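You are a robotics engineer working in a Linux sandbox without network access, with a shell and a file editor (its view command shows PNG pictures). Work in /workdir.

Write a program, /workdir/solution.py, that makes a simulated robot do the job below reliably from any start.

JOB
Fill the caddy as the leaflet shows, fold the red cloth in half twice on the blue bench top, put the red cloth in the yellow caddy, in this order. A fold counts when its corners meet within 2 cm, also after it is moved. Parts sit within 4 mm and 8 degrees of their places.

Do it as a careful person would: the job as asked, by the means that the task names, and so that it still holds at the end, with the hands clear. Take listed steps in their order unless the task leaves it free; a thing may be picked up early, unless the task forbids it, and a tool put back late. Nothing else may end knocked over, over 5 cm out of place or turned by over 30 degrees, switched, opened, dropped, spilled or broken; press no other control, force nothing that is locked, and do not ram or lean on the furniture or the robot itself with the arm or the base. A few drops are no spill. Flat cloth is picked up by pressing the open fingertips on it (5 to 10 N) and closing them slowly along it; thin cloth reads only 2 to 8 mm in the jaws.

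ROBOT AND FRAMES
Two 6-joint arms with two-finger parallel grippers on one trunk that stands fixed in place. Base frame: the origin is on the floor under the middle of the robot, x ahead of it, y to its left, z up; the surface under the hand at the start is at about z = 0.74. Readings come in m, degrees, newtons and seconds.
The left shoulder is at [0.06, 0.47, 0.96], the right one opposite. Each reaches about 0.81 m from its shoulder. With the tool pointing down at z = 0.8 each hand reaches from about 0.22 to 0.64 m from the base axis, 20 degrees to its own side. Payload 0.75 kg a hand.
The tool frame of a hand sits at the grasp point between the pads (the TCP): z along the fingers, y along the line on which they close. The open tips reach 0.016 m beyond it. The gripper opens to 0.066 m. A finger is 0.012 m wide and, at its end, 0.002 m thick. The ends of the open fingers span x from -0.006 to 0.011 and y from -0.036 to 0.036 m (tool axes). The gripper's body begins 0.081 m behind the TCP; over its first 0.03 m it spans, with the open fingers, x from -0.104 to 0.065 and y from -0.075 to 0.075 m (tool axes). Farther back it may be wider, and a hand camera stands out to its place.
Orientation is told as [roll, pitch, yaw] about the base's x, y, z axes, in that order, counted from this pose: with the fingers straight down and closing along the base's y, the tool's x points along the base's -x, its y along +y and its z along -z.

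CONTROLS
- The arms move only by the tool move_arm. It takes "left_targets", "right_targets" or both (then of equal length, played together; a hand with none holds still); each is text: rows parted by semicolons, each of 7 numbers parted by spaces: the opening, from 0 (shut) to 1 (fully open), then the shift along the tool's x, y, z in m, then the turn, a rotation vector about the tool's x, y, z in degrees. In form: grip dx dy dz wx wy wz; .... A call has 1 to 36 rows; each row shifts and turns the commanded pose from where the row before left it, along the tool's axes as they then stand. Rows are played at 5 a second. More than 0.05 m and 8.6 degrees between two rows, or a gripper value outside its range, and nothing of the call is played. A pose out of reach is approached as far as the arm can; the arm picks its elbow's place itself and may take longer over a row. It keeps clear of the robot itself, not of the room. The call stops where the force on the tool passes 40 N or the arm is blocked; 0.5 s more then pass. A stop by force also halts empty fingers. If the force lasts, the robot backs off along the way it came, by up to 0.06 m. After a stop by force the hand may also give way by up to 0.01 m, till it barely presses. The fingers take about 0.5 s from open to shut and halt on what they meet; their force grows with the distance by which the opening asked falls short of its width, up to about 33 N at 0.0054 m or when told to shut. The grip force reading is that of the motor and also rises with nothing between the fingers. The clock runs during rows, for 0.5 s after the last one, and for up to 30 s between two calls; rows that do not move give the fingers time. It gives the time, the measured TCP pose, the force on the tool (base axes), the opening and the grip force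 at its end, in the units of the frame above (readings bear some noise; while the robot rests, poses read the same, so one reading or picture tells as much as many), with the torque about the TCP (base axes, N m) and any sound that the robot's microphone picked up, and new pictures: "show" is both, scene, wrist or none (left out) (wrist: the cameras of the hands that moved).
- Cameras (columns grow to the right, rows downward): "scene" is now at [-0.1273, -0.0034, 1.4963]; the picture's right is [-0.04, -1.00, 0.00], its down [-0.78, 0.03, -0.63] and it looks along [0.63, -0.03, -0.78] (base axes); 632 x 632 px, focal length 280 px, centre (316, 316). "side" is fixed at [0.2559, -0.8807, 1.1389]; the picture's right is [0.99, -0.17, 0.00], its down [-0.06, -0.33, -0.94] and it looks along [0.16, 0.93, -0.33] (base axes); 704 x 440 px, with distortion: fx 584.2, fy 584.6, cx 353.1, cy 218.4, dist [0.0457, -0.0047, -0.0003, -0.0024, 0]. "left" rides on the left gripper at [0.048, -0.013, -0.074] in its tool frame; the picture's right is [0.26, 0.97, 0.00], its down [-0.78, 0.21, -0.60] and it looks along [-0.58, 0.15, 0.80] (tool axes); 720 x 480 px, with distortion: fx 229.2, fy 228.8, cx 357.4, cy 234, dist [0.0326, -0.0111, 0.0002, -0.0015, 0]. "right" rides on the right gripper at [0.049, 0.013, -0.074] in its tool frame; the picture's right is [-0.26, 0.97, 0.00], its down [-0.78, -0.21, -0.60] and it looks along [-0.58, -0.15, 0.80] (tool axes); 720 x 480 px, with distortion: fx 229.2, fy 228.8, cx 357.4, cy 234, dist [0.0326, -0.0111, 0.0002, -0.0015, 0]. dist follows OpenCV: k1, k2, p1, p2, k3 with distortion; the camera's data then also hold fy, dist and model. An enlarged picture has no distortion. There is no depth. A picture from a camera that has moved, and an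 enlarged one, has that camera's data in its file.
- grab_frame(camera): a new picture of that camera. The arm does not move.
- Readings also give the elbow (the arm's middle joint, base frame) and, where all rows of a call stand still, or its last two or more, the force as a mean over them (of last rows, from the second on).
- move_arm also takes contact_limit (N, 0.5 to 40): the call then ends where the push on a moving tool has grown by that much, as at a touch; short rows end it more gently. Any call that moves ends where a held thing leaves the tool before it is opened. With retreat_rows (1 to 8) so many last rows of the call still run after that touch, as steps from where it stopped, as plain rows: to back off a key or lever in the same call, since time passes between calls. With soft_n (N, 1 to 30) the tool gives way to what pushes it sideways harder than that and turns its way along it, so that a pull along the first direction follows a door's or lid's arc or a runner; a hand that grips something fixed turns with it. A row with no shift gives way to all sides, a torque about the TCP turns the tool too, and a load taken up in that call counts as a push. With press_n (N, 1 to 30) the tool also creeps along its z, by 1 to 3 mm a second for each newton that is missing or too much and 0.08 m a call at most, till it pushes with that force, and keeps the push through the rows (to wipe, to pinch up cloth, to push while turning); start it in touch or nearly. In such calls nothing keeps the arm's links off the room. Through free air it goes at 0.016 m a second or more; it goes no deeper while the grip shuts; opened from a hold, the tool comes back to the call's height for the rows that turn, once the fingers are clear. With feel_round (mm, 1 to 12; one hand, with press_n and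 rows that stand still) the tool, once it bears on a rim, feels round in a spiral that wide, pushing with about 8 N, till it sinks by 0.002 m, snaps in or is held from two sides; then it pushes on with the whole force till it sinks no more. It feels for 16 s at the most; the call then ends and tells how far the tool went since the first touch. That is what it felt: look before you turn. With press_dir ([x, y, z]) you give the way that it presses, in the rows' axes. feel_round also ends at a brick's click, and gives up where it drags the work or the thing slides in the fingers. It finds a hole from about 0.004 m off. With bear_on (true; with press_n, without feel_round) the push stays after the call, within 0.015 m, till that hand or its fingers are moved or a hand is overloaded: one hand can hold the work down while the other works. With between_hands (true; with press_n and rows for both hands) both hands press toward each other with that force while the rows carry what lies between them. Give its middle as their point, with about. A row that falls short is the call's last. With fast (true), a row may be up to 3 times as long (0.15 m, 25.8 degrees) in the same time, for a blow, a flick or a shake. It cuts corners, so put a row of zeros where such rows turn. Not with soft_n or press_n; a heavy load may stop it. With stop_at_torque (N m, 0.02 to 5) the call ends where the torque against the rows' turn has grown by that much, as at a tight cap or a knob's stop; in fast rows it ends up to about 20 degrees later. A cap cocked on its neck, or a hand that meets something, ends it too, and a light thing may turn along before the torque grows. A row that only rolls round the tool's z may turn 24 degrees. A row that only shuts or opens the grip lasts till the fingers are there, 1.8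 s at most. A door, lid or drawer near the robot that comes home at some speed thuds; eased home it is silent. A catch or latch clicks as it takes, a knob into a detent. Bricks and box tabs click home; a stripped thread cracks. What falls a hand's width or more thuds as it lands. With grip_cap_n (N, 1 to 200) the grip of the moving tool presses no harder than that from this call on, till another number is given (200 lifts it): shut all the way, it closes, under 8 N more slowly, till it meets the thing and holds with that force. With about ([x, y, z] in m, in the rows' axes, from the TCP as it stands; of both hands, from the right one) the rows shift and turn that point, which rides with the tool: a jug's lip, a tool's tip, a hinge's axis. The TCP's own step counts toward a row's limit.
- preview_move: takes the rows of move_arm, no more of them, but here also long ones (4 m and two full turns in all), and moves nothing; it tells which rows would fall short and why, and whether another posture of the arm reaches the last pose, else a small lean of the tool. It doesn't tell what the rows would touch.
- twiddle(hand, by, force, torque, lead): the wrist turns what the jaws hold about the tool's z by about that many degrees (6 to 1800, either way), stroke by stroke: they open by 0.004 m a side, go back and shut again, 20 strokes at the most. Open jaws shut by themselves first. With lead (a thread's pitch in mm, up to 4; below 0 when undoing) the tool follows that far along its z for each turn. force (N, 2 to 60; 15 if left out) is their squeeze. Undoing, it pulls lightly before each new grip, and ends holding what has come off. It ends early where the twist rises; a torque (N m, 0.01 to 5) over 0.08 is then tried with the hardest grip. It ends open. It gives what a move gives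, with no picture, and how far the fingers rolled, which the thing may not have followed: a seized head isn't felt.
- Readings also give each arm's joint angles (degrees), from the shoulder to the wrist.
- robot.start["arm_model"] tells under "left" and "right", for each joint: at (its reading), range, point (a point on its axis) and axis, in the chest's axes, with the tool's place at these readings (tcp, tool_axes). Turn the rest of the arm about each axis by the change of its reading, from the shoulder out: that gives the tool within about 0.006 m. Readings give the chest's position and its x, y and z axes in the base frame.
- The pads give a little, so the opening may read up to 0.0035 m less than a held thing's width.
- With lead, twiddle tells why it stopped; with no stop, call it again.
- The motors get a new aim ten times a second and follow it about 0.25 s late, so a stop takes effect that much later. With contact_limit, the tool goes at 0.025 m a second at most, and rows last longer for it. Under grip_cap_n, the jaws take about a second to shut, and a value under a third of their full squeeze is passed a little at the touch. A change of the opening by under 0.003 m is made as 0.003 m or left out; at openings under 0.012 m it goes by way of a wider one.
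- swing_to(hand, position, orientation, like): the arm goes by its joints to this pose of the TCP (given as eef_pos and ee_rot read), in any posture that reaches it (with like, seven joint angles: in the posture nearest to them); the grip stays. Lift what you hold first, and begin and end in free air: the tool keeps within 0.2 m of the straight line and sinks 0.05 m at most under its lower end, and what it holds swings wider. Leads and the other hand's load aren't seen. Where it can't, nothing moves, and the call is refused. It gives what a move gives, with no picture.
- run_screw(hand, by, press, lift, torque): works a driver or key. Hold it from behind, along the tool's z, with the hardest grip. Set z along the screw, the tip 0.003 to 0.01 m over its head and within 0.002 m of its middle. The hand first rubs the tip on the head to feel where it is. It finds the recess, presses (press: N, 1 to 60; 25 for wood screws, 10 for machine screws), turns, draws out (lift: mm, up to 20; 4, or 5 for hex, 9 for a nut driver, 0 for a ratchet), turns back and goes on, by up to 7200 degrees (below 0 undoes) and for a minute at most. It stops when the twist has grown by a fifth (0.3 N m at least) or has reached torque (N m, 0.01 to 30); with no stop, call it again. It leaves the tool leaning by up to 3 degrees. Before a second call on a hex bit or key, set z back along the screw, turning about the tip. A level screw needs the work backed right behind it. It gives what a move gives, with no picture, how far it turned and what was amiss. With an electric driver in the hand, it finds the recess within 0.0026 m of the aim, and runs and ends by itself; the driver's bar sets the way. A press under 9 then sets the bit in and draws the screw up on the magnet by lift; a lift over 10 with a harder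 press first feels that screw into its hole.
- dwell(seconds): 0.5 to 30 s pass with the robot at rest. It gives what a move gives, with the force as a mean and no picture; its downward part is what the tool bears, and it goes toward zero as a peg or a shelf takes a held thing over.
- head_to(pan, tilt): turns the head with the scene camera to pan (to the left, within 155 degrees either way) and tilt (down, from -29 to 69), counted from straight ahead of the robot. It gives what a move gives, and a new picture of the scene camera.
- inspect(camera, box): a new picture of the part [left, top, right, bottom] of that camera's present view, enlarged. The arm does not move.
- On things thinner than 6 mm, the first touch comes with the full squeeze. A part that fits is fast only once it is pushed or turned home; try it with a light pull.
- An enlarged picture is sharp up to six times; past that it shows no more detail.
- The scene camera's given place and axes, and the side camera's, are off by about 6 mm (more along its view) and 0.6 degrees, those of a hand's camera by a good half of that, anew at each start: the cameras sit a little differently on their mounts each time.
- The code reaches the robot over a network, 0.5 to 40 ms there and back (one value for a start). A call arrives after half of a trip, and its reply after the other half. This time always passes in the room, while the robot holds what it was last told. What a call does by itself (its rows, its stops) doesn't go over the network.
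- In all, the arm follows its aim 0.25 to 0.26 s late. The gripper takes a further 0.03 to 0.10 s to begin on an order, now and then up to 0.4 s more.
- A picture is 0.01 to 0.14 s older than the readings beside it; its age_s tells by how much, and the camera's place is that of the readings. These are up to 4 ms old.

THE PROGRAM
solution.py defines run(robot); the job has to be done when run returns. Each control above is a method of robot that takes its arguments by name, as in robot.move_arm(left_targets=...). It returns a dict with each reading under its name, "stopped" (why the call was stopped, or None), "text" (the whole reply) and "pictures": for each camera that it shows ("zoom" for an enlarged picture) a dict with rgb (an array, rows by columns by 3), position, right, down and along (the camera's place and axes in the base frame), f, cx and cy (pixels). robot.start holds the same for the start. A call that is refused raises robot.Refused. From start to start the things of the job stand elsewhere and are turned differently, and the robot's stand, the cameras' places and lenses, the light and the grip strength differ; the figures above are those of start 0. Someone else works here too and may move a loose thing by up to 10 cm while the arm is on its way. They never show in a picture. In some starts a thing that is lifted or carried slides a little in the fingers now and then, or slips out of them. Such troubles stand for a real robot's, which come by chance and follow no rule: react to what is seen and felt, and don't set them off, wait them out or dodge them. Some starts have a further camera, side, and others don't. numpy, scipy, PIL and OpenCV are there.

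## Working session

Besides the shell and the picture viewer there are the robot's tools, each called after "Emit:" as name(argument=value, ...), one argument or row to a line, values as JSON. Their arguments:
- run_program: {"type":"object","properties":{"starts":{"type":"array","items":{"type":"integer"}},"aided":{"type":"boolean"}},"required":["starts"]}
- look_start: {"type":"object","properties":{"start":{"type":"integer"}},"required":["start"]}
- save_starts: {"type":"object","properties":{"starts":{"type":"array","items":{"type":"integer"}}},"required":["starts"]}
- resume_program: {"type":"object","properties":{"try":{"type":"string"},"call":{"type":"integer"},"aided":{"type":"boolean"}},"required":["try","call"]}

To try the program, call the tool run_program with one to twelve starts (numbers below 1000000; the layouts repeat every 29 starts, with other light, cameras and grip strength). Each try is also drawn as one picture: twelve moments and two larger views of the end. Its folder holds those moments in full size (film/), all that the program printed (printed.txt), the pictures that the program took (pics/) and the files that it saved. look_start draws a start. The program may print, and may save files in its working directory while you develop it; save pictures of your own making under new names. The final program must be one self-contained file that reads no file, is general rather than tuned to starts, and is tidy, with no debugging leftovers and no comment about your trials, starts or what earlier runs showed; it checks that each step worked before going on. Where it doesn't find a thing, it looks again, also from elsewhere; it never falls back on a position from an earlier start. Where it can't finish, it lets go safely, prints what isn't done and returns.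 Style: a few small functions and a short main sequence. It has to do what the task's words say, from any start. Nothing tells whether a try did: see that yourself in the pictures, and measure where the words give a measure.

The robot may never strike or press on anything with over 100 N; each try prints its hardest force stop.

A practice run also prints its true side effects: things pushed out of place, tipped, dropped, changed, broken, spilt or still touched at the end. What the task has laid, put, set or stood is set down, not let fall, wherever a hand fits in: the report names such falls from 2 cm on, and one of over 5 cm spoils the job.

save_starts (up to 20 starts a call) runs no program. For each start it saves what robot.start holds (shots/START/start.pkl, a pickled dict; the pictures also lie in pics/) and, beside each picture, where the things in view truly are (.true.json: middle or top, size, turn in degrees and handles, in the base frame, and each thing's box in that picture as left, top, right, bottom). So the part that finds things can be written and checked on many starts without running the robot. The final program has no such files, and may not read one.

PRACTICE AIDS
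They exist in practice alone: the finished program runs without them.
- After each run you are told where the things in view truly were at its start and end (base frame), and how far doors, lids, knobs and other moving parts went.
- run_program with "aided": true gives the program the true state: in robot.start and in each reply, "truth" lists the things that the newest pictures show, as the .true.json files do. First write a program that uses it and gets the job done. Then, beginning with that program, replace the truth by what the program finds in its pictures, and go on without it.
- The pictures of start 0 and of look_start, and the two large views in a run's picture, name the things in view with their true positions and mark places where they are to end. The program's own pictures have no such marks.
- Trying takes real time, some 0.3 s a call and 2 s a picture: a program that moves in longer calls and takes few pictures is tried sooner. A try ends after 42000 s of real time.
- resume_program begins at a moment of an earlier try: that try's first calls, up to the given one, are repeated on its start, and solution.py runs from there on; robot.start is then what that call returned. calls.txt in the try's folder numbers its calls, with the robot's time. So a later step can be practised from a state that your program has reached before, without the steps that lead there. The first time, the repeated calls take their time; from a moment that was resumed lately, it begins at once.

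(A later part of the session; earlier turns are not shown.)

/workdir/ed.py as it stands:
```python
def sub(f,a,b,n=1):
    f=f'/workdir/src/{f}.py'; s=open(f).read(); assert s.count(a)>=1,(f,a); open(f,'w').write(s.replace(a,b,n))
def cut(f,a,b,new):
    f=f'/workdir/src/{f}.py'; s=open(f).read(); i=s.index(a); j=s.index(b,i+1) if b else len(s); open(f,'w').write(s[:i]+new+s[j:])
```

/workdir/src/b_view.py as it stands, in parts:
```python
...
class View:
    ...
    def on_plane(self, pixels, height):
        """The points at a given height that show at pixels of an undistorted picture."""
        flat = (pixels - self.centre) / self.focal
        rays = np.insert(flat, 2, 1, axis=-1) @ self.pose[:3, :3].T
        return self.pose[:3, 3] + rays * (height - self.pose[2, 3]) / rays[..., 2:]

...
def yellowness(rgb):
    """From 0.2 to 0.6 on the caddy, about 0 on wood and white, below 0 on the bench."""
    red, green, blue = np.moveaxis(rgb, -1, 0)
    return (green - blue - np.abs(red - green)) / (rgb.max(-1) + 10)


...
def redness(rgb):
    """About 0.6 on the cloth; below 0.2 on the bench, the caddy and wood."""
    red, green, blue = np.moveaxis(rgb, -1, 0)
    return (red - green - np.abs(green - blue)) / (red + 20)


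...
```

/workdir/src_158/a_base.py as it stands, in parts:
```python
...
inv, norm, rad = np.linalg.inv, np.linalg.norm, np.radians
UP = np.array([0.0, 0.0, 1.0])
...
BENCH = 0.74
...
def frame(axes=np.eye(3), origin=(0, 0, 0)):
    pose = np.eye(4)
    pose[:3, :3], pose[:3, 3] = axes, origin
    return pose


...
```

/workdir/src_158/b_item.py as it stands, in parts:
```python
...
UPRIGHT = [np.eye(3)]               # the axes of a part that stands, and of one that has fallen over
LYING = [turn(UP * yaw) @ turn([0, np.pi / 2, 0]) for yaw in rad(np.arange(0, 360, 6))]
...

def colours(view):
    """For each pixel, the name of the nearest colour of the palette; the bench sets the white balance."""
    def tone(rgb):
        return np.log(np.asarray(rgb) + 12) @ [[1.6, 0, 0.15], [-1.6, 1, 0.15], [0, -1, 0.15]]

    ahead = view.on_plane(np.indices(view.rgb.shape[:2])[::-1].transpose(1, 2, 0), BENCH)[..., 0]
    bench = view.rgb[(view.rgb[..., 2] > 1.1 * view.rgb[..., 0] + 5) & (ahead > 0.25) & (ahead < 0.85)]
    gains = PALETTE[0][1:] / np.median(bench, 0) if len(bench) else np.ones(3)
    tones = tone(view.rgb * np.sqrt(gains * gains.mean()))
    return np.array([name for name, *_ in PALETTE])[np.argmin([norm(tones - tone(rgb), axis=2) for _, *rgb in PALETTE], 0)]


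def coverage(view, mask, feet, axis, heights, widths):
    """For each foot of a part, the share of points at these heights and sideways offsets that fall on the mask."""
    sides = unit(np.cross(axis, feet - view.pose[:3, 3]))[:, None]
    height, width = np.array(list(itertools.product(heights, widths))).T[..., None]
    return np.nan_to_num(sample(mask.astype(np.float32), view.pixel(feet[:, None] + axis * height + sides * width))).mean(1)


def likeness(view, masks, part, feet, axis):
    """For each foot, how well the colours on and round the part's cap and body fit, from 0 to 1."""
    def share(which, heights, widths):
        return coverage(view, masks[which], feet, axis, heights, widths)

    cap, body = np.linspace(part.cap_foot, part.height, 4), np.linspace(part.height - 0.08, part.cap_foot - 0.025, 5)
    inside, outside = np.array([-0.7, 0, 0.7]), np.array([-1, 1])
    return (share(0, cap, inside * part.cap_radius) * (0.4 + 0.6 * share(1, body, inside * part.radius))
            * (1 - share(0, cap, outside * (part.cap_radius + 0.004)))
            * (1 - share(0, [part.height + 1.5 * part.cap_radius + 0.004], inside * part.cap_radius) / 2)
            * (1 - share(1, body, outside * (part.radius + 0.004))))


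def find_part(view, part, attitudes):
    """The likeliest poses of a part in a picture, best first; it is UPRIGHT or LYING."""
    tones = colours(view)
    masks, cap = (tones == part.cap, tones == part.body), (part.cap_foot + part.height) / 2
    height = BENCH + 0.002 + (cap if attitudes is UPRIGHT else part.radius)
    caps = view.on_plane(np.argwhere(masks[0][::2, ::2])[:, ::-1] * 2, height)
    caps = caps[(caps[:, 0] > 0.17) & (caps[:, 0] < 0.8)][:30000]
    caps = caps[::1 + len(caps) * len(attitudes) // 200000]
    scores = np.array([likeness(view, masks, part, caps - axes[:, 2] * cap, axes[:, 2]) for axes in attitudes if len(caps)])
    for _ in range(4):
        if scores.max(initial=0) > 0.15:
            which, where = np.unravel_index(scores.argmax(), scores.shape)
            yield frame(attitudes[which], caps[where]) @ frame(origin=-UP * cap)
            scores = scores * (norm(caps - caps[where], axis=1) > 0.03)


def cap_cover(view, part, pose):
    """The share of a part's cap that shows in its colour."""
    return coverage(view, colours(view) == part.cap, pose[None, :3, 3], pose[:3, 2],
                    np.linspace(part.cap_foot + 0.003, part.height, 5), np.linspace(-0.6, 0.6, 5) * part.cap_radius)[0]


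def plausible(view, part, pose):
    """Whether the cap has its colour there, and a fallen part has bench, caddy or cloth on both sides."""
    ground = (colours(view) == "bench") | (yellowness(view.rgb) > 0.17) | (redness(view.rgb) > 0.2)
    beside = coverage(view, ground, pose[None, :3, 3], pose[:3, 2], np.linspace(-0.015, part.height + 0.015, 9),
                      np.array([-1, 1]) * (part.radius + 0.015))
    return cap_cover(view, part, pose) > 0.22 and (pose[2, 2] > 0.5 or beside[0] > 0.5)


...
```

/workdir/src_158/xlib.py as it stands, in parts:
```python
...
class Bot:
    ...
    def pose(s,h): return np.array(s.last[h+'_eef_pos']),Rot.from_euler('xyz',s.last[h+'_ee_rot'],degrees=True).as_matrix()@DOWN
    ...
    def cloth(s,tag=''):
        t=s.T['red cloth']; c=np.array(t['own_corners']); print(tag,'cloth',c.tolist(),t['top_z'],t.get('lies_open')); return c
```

```bash
cd /workdir && for d in runs/161_*; do grep -v "^cand\|^over\|^loc" $d/log.txt | grep -B9 "^stood.* [34])" | cut -c1-130 | sed "s/^/${d: -3} /"; done | head -90
```

```text
332   low [-0.  -2.6 28. ] 0.002 3.5 [2.5, -4.0, 3.6]
332   low [-0.   1.9 21.4] 0.002 0.0 [-5.3, 7.4, 2.5]
332   low [ 1.8 -1.9 23.6] 0.002 3.4 [3.4, -3.1, 3.6]
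332   low [-0.5 -1.5 20.7] 0.002 3.5 [2.0, 0.5, 2.7]
332   low [-0.5 -1.1 20.4] 0.002 5.2 [-3.4, 4.8, 5.6]
332 eased l t 129.7 [ 0.428 -0.087  0.864] [ 0.1 -1.9 -1.2 -0.6 -0.6 -0.3] F [3.4, -3.5, 2.4] gap 0.0146 24.9
332 plumb l t 130.5 [ 0.429 -0.087  0.864] [ 0.2 -1.7 -1.3 -0.7 -0.5 -0. ] F [1.7, -1.0, 4.1] gap 0.0146 25.6
332 plumb l t 131.2 [ 0.428 -0.086  0.863] [-0.7 -0.7 -1.4 -0.2 -0.3 -0. ] F [3.0, -3.6, 4.9] gap 0.0147 25.0
332 plumb l t 132.0 [ 0.428 -0.085  0.863] [-0.8 -0.6 -1.5 -0.1 -0.2 -0.1] F [0.4, -1.6, 4.0] gap 0.0146 25.0
332 stood thermometer (array([-6. ,  2. , -0.5]), -156, 3)
332 --
332   low [ 0.7  0.  30.1] 0.002 1.0 [2.8, -4.2, 3.9]
332   low [ 0.5 -0.2 27.6] 0.002 0.5 [2.8, -3.8, 3.9]
332   low [ 0.5  0.3 25.6] 0.002 0.7 [1.6, -5.0, 4.1]
332   low [-0.1  1.6 23.1] 0.002 0.1 [1.7, -0.6, 3.3]
332   low [-0.1  2.1 20.4] 0.002 0.0 [-3.5, 6.5, 4.0]
332   low [ 0.9 -1.4 21.2] 0.002 1.9 [1.6, -4.1, 2.9]
332   low [ 0.7 -1.3 20.1] 0.002 3.4 [-1.1, 3.2, 5.0]
332   low [ 0.7 -1.3 20.1] 0.002 5.8 [-5.8, 11.1, 6.6]
332 eased l t 163.4 [ 0.425 -0.119  0.863] [-0.3 -1.9 -0.3 -0.7 -0.5 -0.6] F [-8.0, 12.5, 2.9] gap 0.0147 25.1
332 stood thermometer (array([-3. ,  4. , -0.5]), -155, 3)
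348   low [ 0.7  0.1 23.3] 0.002 0.3 [1.4, 2.7, 3.2]
348   low [ 0.2 -0.9 21.3] 0.002 0.3 [2.2, 2.4, 3.8]
348   low [-0.1 -1.3 20.5] 0.002 1.5 [-4.1, -6.1, 7.0]
348   low [-0.4  0.4 20.3] 0.002 3.2 [-4.1, -5.1, 6.6]
348   low [ 1.4  1.3 20. ] 0.002 4.6 [-1.6, -1.7, 7.9]
348 eased r t 186.6 [ 0.542 -0.108  0.861] [ 1.5  2.2 -0.5  0.3 -0.1  0.7] F [-4.2, -6.4, 6.4] gap 0.0146 24.0
348 plumb r t 187.3 [ 0.539 -0.108  0.861] [-1.7  2.3 -0.4 -0.3 -0.   0.3] F [0.2, -2.3, 4.7] gap 0.0146 23.1
348 plumb r t 188.0 [ 0.539 -0.109  0.861] [-1.7  1.4 -0.5 -0.5 -0.   0.2] F [-1.7, -0.6, 6.5] gap 0.0146 24.1
348 plumb r t 188.7 [ 0.54  -0.11   0.861] [-0.6  0.2 -0.7 -0.4 -0.  -0.1] F [-5.7, -4.8, 6.7] gap 0.0146 24.2
348 stood thermometer (array([-3. ,  2. , -0.5]), -128, 3)
351   low [-0.9  2.2 23.3] 0.002 0.0 [-2.6, 4.0, 3.2]
351   low [ 0.8 -1.9 24.7] 0.002 2.4 [2.0, -1.4, 4.0]
351   low [-0.7 -0.  19.8] 0.002 0.1 [-1.4, 1.2, 3.1]
351   low [-0.1 -0.9 19.1] 0.002 1.3 [-0.9, -0.5, 3.8]
351   low [ 0.7 -1.4 18.6] 0.002 3.0 [0.8, -3.6, 5.7]
351   low [ 1.2 -1.1 18.6] 0.002 5.3 [0.6, -0.9, 6.0]
351 eased l t 112.3 [ 0.42  -0.1    0.854] [ 1.1  0.  -0.4 -0.1 -0.2  0.2] F [-0.6, 0.9, 4.1] gap 0.0147 22.7
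351 plumb l t 113.0 [ 0.42  -0.1    0.854] [ 1.1 -0.1 -0.4 -0.1 -0.2  0.3] F [6.2, -6.3, 6.2] gap 0.0147 22.2
351 plumb l t 113.7 [ 0.418 -0.1    0.854] [-0.8 -0.2 -0.6  0.3  0.2 -0.2] F [-5.3, 7.8, 6.0] gap 0.0147 22.4
351 stood thermometer (array([-0.3,  4.9, -0.5]), 161, 3)
351 --
351   low [-0.8  0.4 23. ] 0.002 1.2 [-0.5, 1.4, 3.9]
351   low [-1.3  1.1 19.3] 0.002 0.0 [-2.8, 5.1, 3.3]
351   low [ 2.3 -1.5 20.4] 0.002 2.4 [-0.2, -0.7, 3.5]
351   low [ 1.3 -1.  18.8] 0.002 3.7 [-2.7, 5.7, 4.4]
351   low [ 0.8 -1.2 18.5] 0.002 5.7 [-3.4, 5.3, 5.6]
351 eased l t 178.8 [ 0.402 -0.12   0.856] [ 2.6 -1.  -0.2 -0.7 -0.5  0.3] F [1.2, -1.9, 4.0] gap 0.0147 20.2
351 plumb l t 179.6 [ 0.402 -0.12   0.856] [ 2.5 -1.  -0.3 -0.7 -0.4  0.2] F [0.1, 0.7, 4.3] gap 0.0147 21.1
351 plumb l t 180.3 [ 0.402 -0.12   0.856] [ 2.4 -0.9 -0.4 -0.6 -0.4  0.3] F [0.5, 1.7, 5.4] gap 0.0147 19.8
351 plumb l t 181.0 [ 0.4   -0.119  0.855] [ 0.5 -0.3 -0.8  0.1 -0.  -0.2] F [-1.7, 2.9, 5.7] gap 0.0148 20.1
351 stood thermometer (array([-2.2,  3.8, -0.5]), 161, 4)
351 --
351   low [-0.9 -1.2 26.7] 0.002 1.3 [-10.5, 10.6, 3.8]
351   low [ 0.6 -0.8 25.2] 0.002 1.7 [-10.9, 12.5, 2.7]
351   low [ 0.6 -0.9 23.1] 0.002 1.6 [-7.3, 7.0, 2.8]
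351   low [ 0.5 -0.1 21.8] 0.002 2.4 [-6.9, 6.7, 2.5]
351   low [ 0.   0.5 20.9] 0.002 3.3 [-5.8, 7.4, 3.1]
351   low [ 0.1 -0.3 19.3] 0.002 3.1 [-5.3, 6.1, 3.6]
351   low [ 0.2 -2.1 18.2] 0.002 3.7 [-5.8, 4.8, 3.8]
351   low [ 0.  -1.2 18.2] 0.002 5.8 [-8.7, 9.2, 5.1]
351 eased l t 284.6 [ 0.443 -0.082  0.856] [ 0.6 -0.2 -4.4  0.3  0.3 -0.1] F [3.7, -4.2, 1.5] gap 0.0147 20.4
351 stood thermometer (array([-3.3,  8.1, -0.5]), 162, 3)
354   low [-0.3 -0.7 30.4] 0.002 0.0 [0.2, 1.9, 4.3]
354   low [ 0.4 -0.4 28.1] 0.002 0.0 [1.2, 2.1, 5.4]
354   low [-0.2 -0.1 25.5] 0.002 0.0 [0.4, -0.2, 4.0]
354   low [-0.5 -0.4 23.6] 0.002 0.1 [-0.8, -0.1, 3.7]
354   low [ 0.5  2.2 22.3] 0.002 0.9 [2.4, 1.8, 4.5]
354   low [-0.7 -0.4 20.7] 0.002 1.1 [0.6, 0.8, 4.6]
354   low [ 0.9 -1.4 20.5] 0.002 2.9 [-1.3, -0.1, 8.6]
354   low [ 2.5 -1.2 20.6] 0.002 4.7 [0.9, -0.6, 8.8]
354 eased r t 604.6 [ 0.525 -0.261  0.856] [ 3.  -0.8 -0.3  0.1 -0.5  0.5] F [-0.1, 1.8, 8.3] gap 0.0148 22.6
354 stood marker (array([-1.2,  1.5, -0.5]), 94, 3)
```

```bash
cd /workdir && cat t99.py; python3 t99.py 2>&1 | cut -c1-230 | tail -50
```

```text
import glob,re,collections
n=collections.Counter()
for r in range(100,156):
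  for d in sorted(glob.glob(f'runs/{r}_*')):
    try: L=open(d+'/log.txt').read().split('\n')
    except: continue
    part=None
    for i,l in enumerate(L):
        if l.startswith('SAVE fill'): break
        if l.startswith('loc '): part=l.split()[1]; loc=l
        if l.startswith('plan '): plan=l
        if l.startswith('take '): take=l
        if l.startswith('shut ') and part: shut=l; n[part,float(re.search(r'\[ ?([\d.]+)',loc)[1])>.57]+=1
        if part and l.startswith('STOP') and 'left the tool' in l:
            print(d[5:].replace('start',''),part,re.search(r'row \d+|$',l)[0],'lift' if L[i-1].startswith('shut') else L[i-1][:8],re.search(r'\[.*?\]',loc)[0],plan.split('] ')[1],take.split(' ',3)[3][:22],shut.split('gap')[1])
print(n)
110_28 spirit row 7 lift [ 0.334 -0.26   0.739] [ 0. 40.  0.] 0.72 [ 0.2  0.9  1.6    0.0179 21.3
110_3 thermometer row 6 lift [ 0.438 -0.124  0.745] [ 0. 40. 30.] 0.9 [ 1.8 -1.4  1.2  0  0.0146 23.6
110_3 thermometer row 6 lift [ 0.441 -0.125  0.744] [ 0. 40. 30.] 0.91 [ 1.2 -1.3  1.8    0.0146 23.3
115_152 red row 5 lift [ 0.375 -0.157  0.74 ] [ 0. 40.  0.] 0.9 [-2.9 -2.2 -1.5 -0  0.0288 22.8
117_196 red row 9 lift [ 0.298 -0.305  0.739] [ 0. 30. 40.] 0.95 [-0.2  0.5 -1.5    0.027 24.4
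121_223 thermometer row 5 lift [ 0.574 -0.327  0.744] [ 0. 20. 20.] 0.71 [-2.3 -0.1  4.3    0.0147 22.7
133_6 green row 5 lift [ 0.405 -0.257  0.76 ] [  60. -257.  -90. 0.8 [ 4.7  1.5 -4.7  0  0.0255 23.5
133_7 thermometer row 6 lift [ 0.497 -0.648  0.749] [  60.   53. -120. 0.86 [ 14.2 -10.1   4.  0.0146 23.9
133_9 blue row 6 lift [ 0.534 -0.314  0.76 ] [ 60. -99.  45. 0.87 [ 5.6 -2.5  0.9 -  0.0253 23.2
134_250 thermometer row 7 lift [ 0.418 -0.081  0.742] [ 0. 50. 30. 0.93 [ 3.2  0.2  3.2    0.0146 22.5
144_282 purple row 5 lift [ 0.326 -0.177  0.74 ] [ 0. 50. 30. 1.0 [ 0.7  1.4 -0.3 -0  0.0261 24.0
145_297 spirit row 5 lift [ 0.251 -0.18   0.739] [  0.  60. 320. 0.78 [-1.1 -2.5 -0.1 -  0.0176 24.5
145_297 spirit row 6 lift [ 0.245 -0.151  0.754] [  90. -255.   60. 0.7 [-0.7 -1.2 -4.5  1  0.0238 23.4
150_318 red row 6 lift [ 0.337 -0.399  0.739] [ 0. 10. 30. 0.87 [-0.4  1.4 -1.5 -  0.0269 21.9
150_321 thermometer row 10 lift [ 0.567 -0.078  0.743] [20. 40. 40. 0.72 [-5.3  1.   3.1    0.0147 23.5
154_178 thermometer row 7 lift [ 0.476 -0.132  0.746] [ 0. 40. 50. 0.9 [-1.  -1.3  1.2 -0  0.0146 22.6
154_341 thermometer row 5 lift [ 0.672 -0.134  0.741] [38. 30. 20. 0.76 [-7.2 -0.7  5.8    0.0146 24.2
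154_343 thermometer row 7 lift [0.605 0.011 0.744] [ 46.  40. 340. 0.73 [-4.4 -2.9  2.6 -  0.0147 22.1
154_345 spirit row 6 lift [ 0.48  -0.028  0.74 ] [20. 50. 30. 0.78 [ 2.5 -1.2 -1.9 -  0.018 24.1
154_345 thermometer row 6 lift [ 0.608 -0.021  0.744] [40. 40. 90. 0.65 [-2.6 -3.8  4.3    0.0148 21.0
154_345 thermometer row 9 lift [ 0.606 -0.021  0.745] [40. 40. 90. 0.69 [-1.4 -4.5  3.3 -  0.0148 21.0
Counter({('purple', False): 206, ('blue', False): 199, ('red', False): 197, ('green', False): 191, ('spirit', False): 186, ('thermometer', True): 172, ('marker', True): 171, ('marker', False): 136, ('thermometer', False): 122, ('s
```

```bash
cd /workdir && python3 t126.py; grep -n "def yellowness" -A8 src/b_view.py; grep -n "def redness" -A5 src/*.py
```

```text
purple 130/0=0:4 130/12=0:6 132/0=0:6 132/0=0:9 133/12=0:8 133/12=0:7 133/8=0:6
blue 130/1=0:5 130/1=0:1 130/1=0:7 130/5=0:1 130/5=0:2 130/9=0:11 130/9=0:8 132/1=0:5 132/1=0:1 133/5=0:2 133/5=0:2 133/9=0:11 133/9=0:7 133/9=0:7
green 129/227=0:7 129/227=0:8 130/10=0:5 130/10=0:6 133/10=0:2 133/10=0:1 133/2=0:3 133/2=0:2 133/6=0:3 133/6=0:3
red 130/11=0:5 130/11=0:2 130/11=0:10 130/3=0:4 130/7=- 130/7=0:7 133/11=0:5 133/3=0:4 133/3=0:3 133/7=1:52 150/318=0:4 150/318=0:2
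spirit 130/0=2:12 130/10=- 130/12=2:6 130/3=2:5 130/9=- 130/9=- 132/0=2:7 132/0=- 133/12=0:6 133/3=1:8 133/6=- 133/9=- 145/297=0:15 145/297=0:6 145/297=0:6
thermometer 130/1=0:9 130/1=- 130/10=1:6 130/7=0:4 132/1=0:8 132/1=0:7 132/1=0:19 133/10=0:20 133/7=0:12 133/7=0:9 137/271=- 138/271=- 144/281=- 150/321=0:12 154/178=- 154/178=0:6 154/345=- 158/361=-
marker 130/11=0:9 130/5=1:4 133/11=0:7 133/11=0:4 133/2=3:4 133/5=0:3 133/5=0:12 133/8=0:8
60:def yellowness(rgb):
61-    """From 0.2 to 0.6 on the caddy, about 0 on wood and white, below 0 on the bench."""
62-    red, green, blue = np.moveaxis(rgb, -1, 0)
63-    return (green - blue - np.abs(red - green)) / (rgb.max(-1) + 10)
64-
65-
66-def middles(ends):
67-    """Middle and outward normal of short edges given by the pixels of their two ends."""
68-    return ends.mean(0), unit((ends[1] - ends[0])[..., ::-1] * [-1, 1])
src/b_view.py:207:def redness(rgb):
src/b_view.py-208-    """About 0.6 on the cloth; below 0.2 on the bench, the caddy and wood."""
src/b_view.py-209-    red, green, blue = np.moveaxis(rgb, -1, 0)
src/b_view.py-210-    return (red - green - np.abs(green - blue)) / (red + 20)
src/b_view.py-211-
src/b_view.py-212-
```

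```bash
cd /workdir && cp src/b_item.py /tmp/b_item0.py && python3 - <<'E'
from ed import *
cut('b_item','def likeness(','def cap_cover(','''def ground(view, tones):
    """Where a picture shows the bench, the caddy or the cloth."""
    return (tones == "bench") | (yellowness(view.rgb) > 0.17) | (redness(view.rgb) > 0.2)


def likeness(view, masks, part, feet, axis):
    """For each foot, how well the masks of cap, body and ground fit on and round the part, from 0 to 1."""
    def share(which, heights, widths):
        return coverage(view, masks[which], feet, axis, heights, widths)

    cap, body = np.linspace(part.cap_foot, part.height, 4), np.linspace(part.height - 0.08, part.cap_foot - 0.025, 5)
    inside, outside = np.array([-0.7, 0, 0.7]), np.array([-1, 1])
    return (share(0, cap, inside * part.cap_radius) * (0.4 + 0.6 * share(1, body, inside * part.radius))
            * (1 - share(0, cap, outside * (part.cap_radius + 0.004)))
            * (1 - share(0, [part.height + 1.5 * part.cap_radius + 0.004], inside * part.cap_radius) / 2)
            * (1 - share(1, body, outside * (part.radius + 0.004)))
            * (1 if axis[2] > 0.5 else 0.3 + 0.7 * share(2, np.r_[body, cap], outside * (part.radius + 0.012))))


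def find_part(view, part, attitudes):
    """The likeliest poses of a part in a picture, best first; it is UPRIGHT or LYING, and shows paler when it lies."""
    tones = colours(view)
    caps, bodies = ([colour] + PALER.get(colour, []) * (attitudes is LYING) for colour in (part.cap, part.body))
    masks, cap = (np.isin(tones, caps), np.isin(tones, bodies), ground(view, tones)), (part.cap_foot + part.height) / 2
    height = BENCH + 0.002 + (cap if attitudes is UPRIGHT else part.radius)
    caps = view.on_plane(np.argwhere(masks[0][::2, ::2])[:, ::-1] * 2, height)
    caps = caps[(caps[:, 0] > 0.17) & (caps[:, 0] < 0.8)][:30000]
    caps = caps[::1 + len(caps) * len(attitudes) // 200000]
    scores = np.array([likeness(view, masks, part, caps - axes[:, 2] * cap, axes[:, 2]) for axes in attitudes if len(caps)])
    for _ in range(4):
        if scores.max(initial=0) > 0.15:
            which, where = np.unravel_index(scores.argmax(), scores.shape)
            yield frame(attitudes[which], caps[where]) @ frame(origin=-UP * cap)
            scores = scores * (norm(caps - caps[where], axis=1) > 0.03)


''')
sub('b_item','''

def colours(view):''','''
PALER = {"grey": ["white"]}


def colours(view):''')
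E
python3 t126.py | tail -4;  python3 t126.py spirit >/dev/null
```

```text
red 130/11=0:5 130/11=0:2 130/11=0:10 130/3=0:4 130/7=3:57 130/7=0:7 133/11=0:8 133/3=0:4 133/3=0:3 133/7=1:60 150/318=0:4 150/318=0:2
spirit 130/0=0:8 130/10=0:28 130/12=1:6 130/3=0:5 130/9=3:10 130/9=3:9 132/0=0:7 132/0=- 133/12=0:6 133/3=0:4 133/6=1:7 133/9=- 145/297=2:15 145/297=0:3 145/297=0:6
thermometer 130/1=0:6 130/1=1:5 130/10=0:4 130/7=0:4 132/1=0:3 132/1=0:7 132/1=- 133/10=0:20 133/7=0:7 133/7=0:4 137/271=0:13 138/271=0:1 144/281=0:4 150/321=0:4 154/178=0:3 154/178=0:6 154/345=- 158/361=0:32
marker 130/11=0:9 130/5=0:4 133/11=0:7 133/11=0:4 133/2=0:4 133/5=0:3 133/5=0:12 133/8=0:8
```

View /workdir/mont.png

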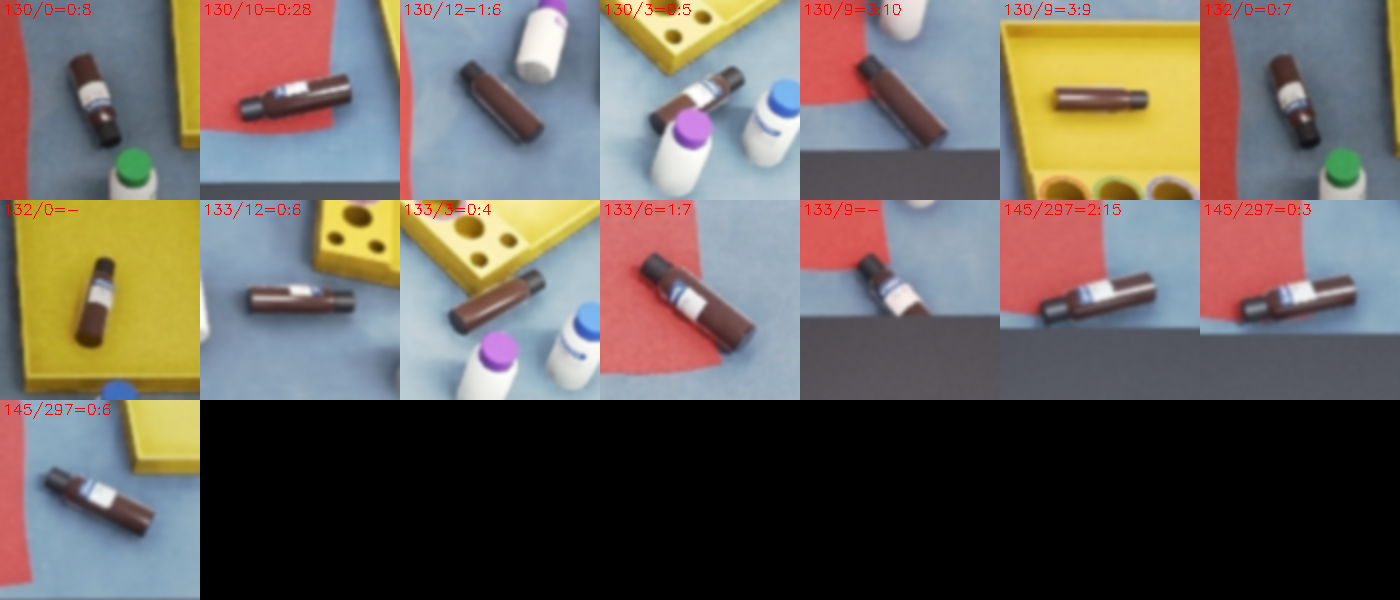

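```bash
cd /workdir && python3 - <<'E'
from ed import *
sub('b_item','''
PALER = {"grey": ["white"]}
''','')
sub('b_item','''it is UPRIGHT or LYING, and shows paler when it lies."""''','''it is UPRIGHT or LYING."""''')
sub('b_item','''    caps, bodies = ([colour] + PALER.get(colour, []) * (attitudes is LYING) for colour in (part.cap, part.body))
    masks, cap = (np.isin(tones, caps), np.isin(tones, bodies), ground(view, tones)), (part.cap_foot + part.height) / 2
''','''    gloss = (tones == "white") & (part.shiny and attitudes is LYING)
    masks, cap = (tones == part.cap, (tones == part.body) | gloss, ground(view, tones)), (part.cap_foot + part.height) / 2
''')
sub('b_item','''    ground = (colours(view) == "bench") | (yellowness(view.rgb) > 0.17) | (redness(view.rgb) > 0.2)
    beside = coverage(view, ground, pose[None, :3, 3], pose[:3, 2], np.linspace(-0.015, part.height + 0.015, 9),
                      np.array([-1, 1]) * (part.radius + 0.015))
''','''    beside = coverage(view, ground(view, colours(view)), pose[None, :3, 3], pose[:3, 2],
                      np.linspace(-0.015, part.height + 0.015, 9), np.array([-1, 1]) * (part.radius + 0.015))
''')
E
python3 t126.py | tail -4; sed -n 10,22p src/b_item.py; grep -l "topple\|knock" src/*.py; diff <(sed -n '/^@guarded/,$p' runs/133_start5/solution.py) /dev/null | head -70
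```

```text
red 130/11=0:5 130/11=0:2 130/11=0:10 130/3=0:4 130/7=3:57 130/7=0:7 133/11=0:8 133/3=0:4 133/3=0:3 133/7=1:60 150/318=0:4 150/318=0:2
spirit 130/0=0:5 130/10=0:28 130/12=1:6 130/3=0:5 130/9=3:10 130/9=3:5 132/0=0:7 132/0=0:1 133/12=0:2 133/3=0:4 133/6=0:7 133/9=- 145/297=2:7 145/297=0:3 145/297=0:6
thermometer 130/1=0:6 130/1=1:5 130/10=0:4 130/7=0:4 132/1=0:3 132/1=0:7 132/1=- 133/10=0:20 133/7=0:7 133/7=0:4 137/271=0:13 138/271=0:1 144/281=0:4 150/321=0:4 154/178=0:3 154/178=0:6 154/345=- 158/361=0:32
marker 130/11=0:9 130/5=0:4 133/11=0:7 133/11=0:4 133/2=0:4 133/5=0:3 133/5=0:12 133/8=0:8
UPRIGHT = [np.eye(3)]               # the axes of a part that stands, and of one that has fallen over
LYING = [turn(UP * yaw) @ turn([0, np.pi / 2, 0]) for yaw in rad(np.arange(0, 360, 6))]

PALETTE = [                         # how things show, in shade and in gloss
    ("bench", 130, 155, 180), ("bench", 158, 176, 200), ("white", 215, 215, 215), ("grey", 115, 120, 132),
    ("black", 55, 52, 56), ("black", 85, 84, 90), ("yellow", 200, 175, 50), ("yellow", 235, 225, 150),
    ("yellow", 160, 130, 30), ("orange", 225, 135, 50), ("orange", 230, 160, 95), ("purple", 170, 88, 208),
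    ("purple", 170, 122, 205), ("blue", 70, 125, 215), ("blue", 105, 155, 230), ("green", 80, 187, 117),
    ("green", 104, 182, 146), ("red", 217, 86, 85), ("red", 225, 135, 133)]


def colours(view):
    """For each pixel, the name of the nearest colour of the palette; the bench sets the white balance."""
src/l3.py
1,10d0
< @guarded
< def run(robot):
<     if robot.start['time_s']>1:
<         cell=fresh(robot,227)
<         for a in cell.arms: calibrate(a); a.park()
<         return stow(cell,PARTS[2])
<     cell,k=begin(robot); rng=np.random.default_rng(k)
<     for part in (PARTS[k%4],PARTS[4+k%3]):
<         try: topple(cell,part,rng); save(cell,part.name); print('DONE' if stow(cell,part) else 'FAILED',part.name)
<         except Trouble as e: print('FAILED',e); withdraw(cell)
```

```bash
cd /workdir && cat src/l3.py; grep -h "^DONE\|^FAILED" runs/133_*/log.txt | sort | uniq -c; cat sm.py
```

```text
def topple(cell,part,rng):
    view=overview(cell); spots,pose=free_spots(cell,view),locate(cell,view,part,[])
    arm,goal,grip,yaw=choose_move(cell,spots,part,pose[:3,3])
    take(arm,part,pose,grip)
    for _ in range(3000):
        spot=spots[rng.integers(len(spots))] if part.height>.1 or _>300 else pose[:3,3]
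        goal=frame(turn(along(rng.uniform(0,6.3))*rad(35))@turn(UP*rng.uniform(-1,1)),spot+UP*(part.radius*.6+.006))
        if arm.manages(goal@inv(arm.held)) and (goal@inv(arm.held))[0,3]-.1*(goal@inv(arm.held))[0,2]>.28: break
    arm.carry(arm.raised(goal@inv(arm.held),.12)); arm.move(goal@inv(arm.held),step=.02); let_go(arm,.035); cell.call('dwell',seconds=2)
    overview(cell); print('TOPPLED',part.name,TRUTH[N[part.name]]['centre'],TRUTH[N[part.name]]['tilt'])
@guarded
def run(robot):
    if robot.start['time_s']>1:
        cell=fresh(robot,227)
        for a in cell.arms: calibrate(a); a.park()
        return stow(cell,PARTS[2])
    cell,k=begin(robot); rng=np.random.default_rng(k)
    for part in (PARTS[k%4],PARTS[4+k%3]):
        try: topple(cell,part,rng); save(cell,part.name); print('DONE' if stow(cell,part) else 'FAILED',part.name)
        except Trouble as e: print('FAILED',e); withdraw(cell)
      2 DONE blue
      3 DONE green
      1 DONE marker
      2 DONE purple
      2 DONE red
      1 DONE spirit
      3 FAILED marker
      1 FAILED red
      2 FAILED spirit
      1 FAILED stopped in row 6 (right hand): the force on the tool passed its limit at 87 N (the readings are from after the stop); the commanded pose is now the measured one
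      2 FAILED thermometer
# sm.py run: one summary per try
import sys,glob,re
for d in sorted(glob.glob(f'runs/{sys.argv[1]}_*'),key=lambda d:int(d.split('start')[1])):
    L=open(d+'/log.txt').read().split('\n'); k=int(d.split('start')[1]); o=[]; last=None; hauls=0
    for l in L:
        if l.startswith('C '): last=l
        S=lambda: re.search(r' S (\d+)',last)[1]
        if l.startswith('stood'): o.append('~'+l.split()[1][:2]+l.split()[-1][:-1])
        elif l.startswith('felt-in'): o.append('%'+l.split()[1][:2]+('+' if float(l.split()[2])<12 else '-'))
        elif l.startswith('SAVE fill'): o.append('FILL@%d'%float(l.split()[2]))
        elif l.startswith('Q '): o.append('Q'+'/'.join(re.findall(r'=(-?\d+)',l)))
        elif l.startswith('SAVE fold1'): o.append('f1:'+'/'.join(re.search(r'pairs (\d+) (\d+)',last).groups()))
        elif l.startswith('F fold2'): o.append('d'+re.search(r' d (\[.*?\])',l)[1].replace(' ',''))
        elif l.startswith('SAVE fold '): o.append('f2:'+S())
        elif l.startswith('haul '): o.append('h')
        elif l.startswith('brink') and 'f2' in ''.join(o): o.append('turn:'+S())
        elif l.startswith(('C prepat','C in')): o.append(l.split()[1]+':'+S())
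        elif l.startswith('C bay'): o.append('bay:'+S()+re.search(r"'inF', (\[.*?\])",l.split("'inF', ")[0]+"'inF', "+'[0]')[1][:0])
        elif l.startswith('STOP') and 'sank' not in l: o.append('{'+l[5:45]+'}')
        elif 'trying again' in l: o.append('<'+l.split(';')[0][4:50]+'>')
        elif l.startswith(('Stopped','The job')): o.append(l.split('. Not')[0][:70])
    print(k,'L%d'%(k%29),re.sub(r'( h\b)+',lambda m:' %dh'%(len(m[0])//2),' '.join(o)))
```

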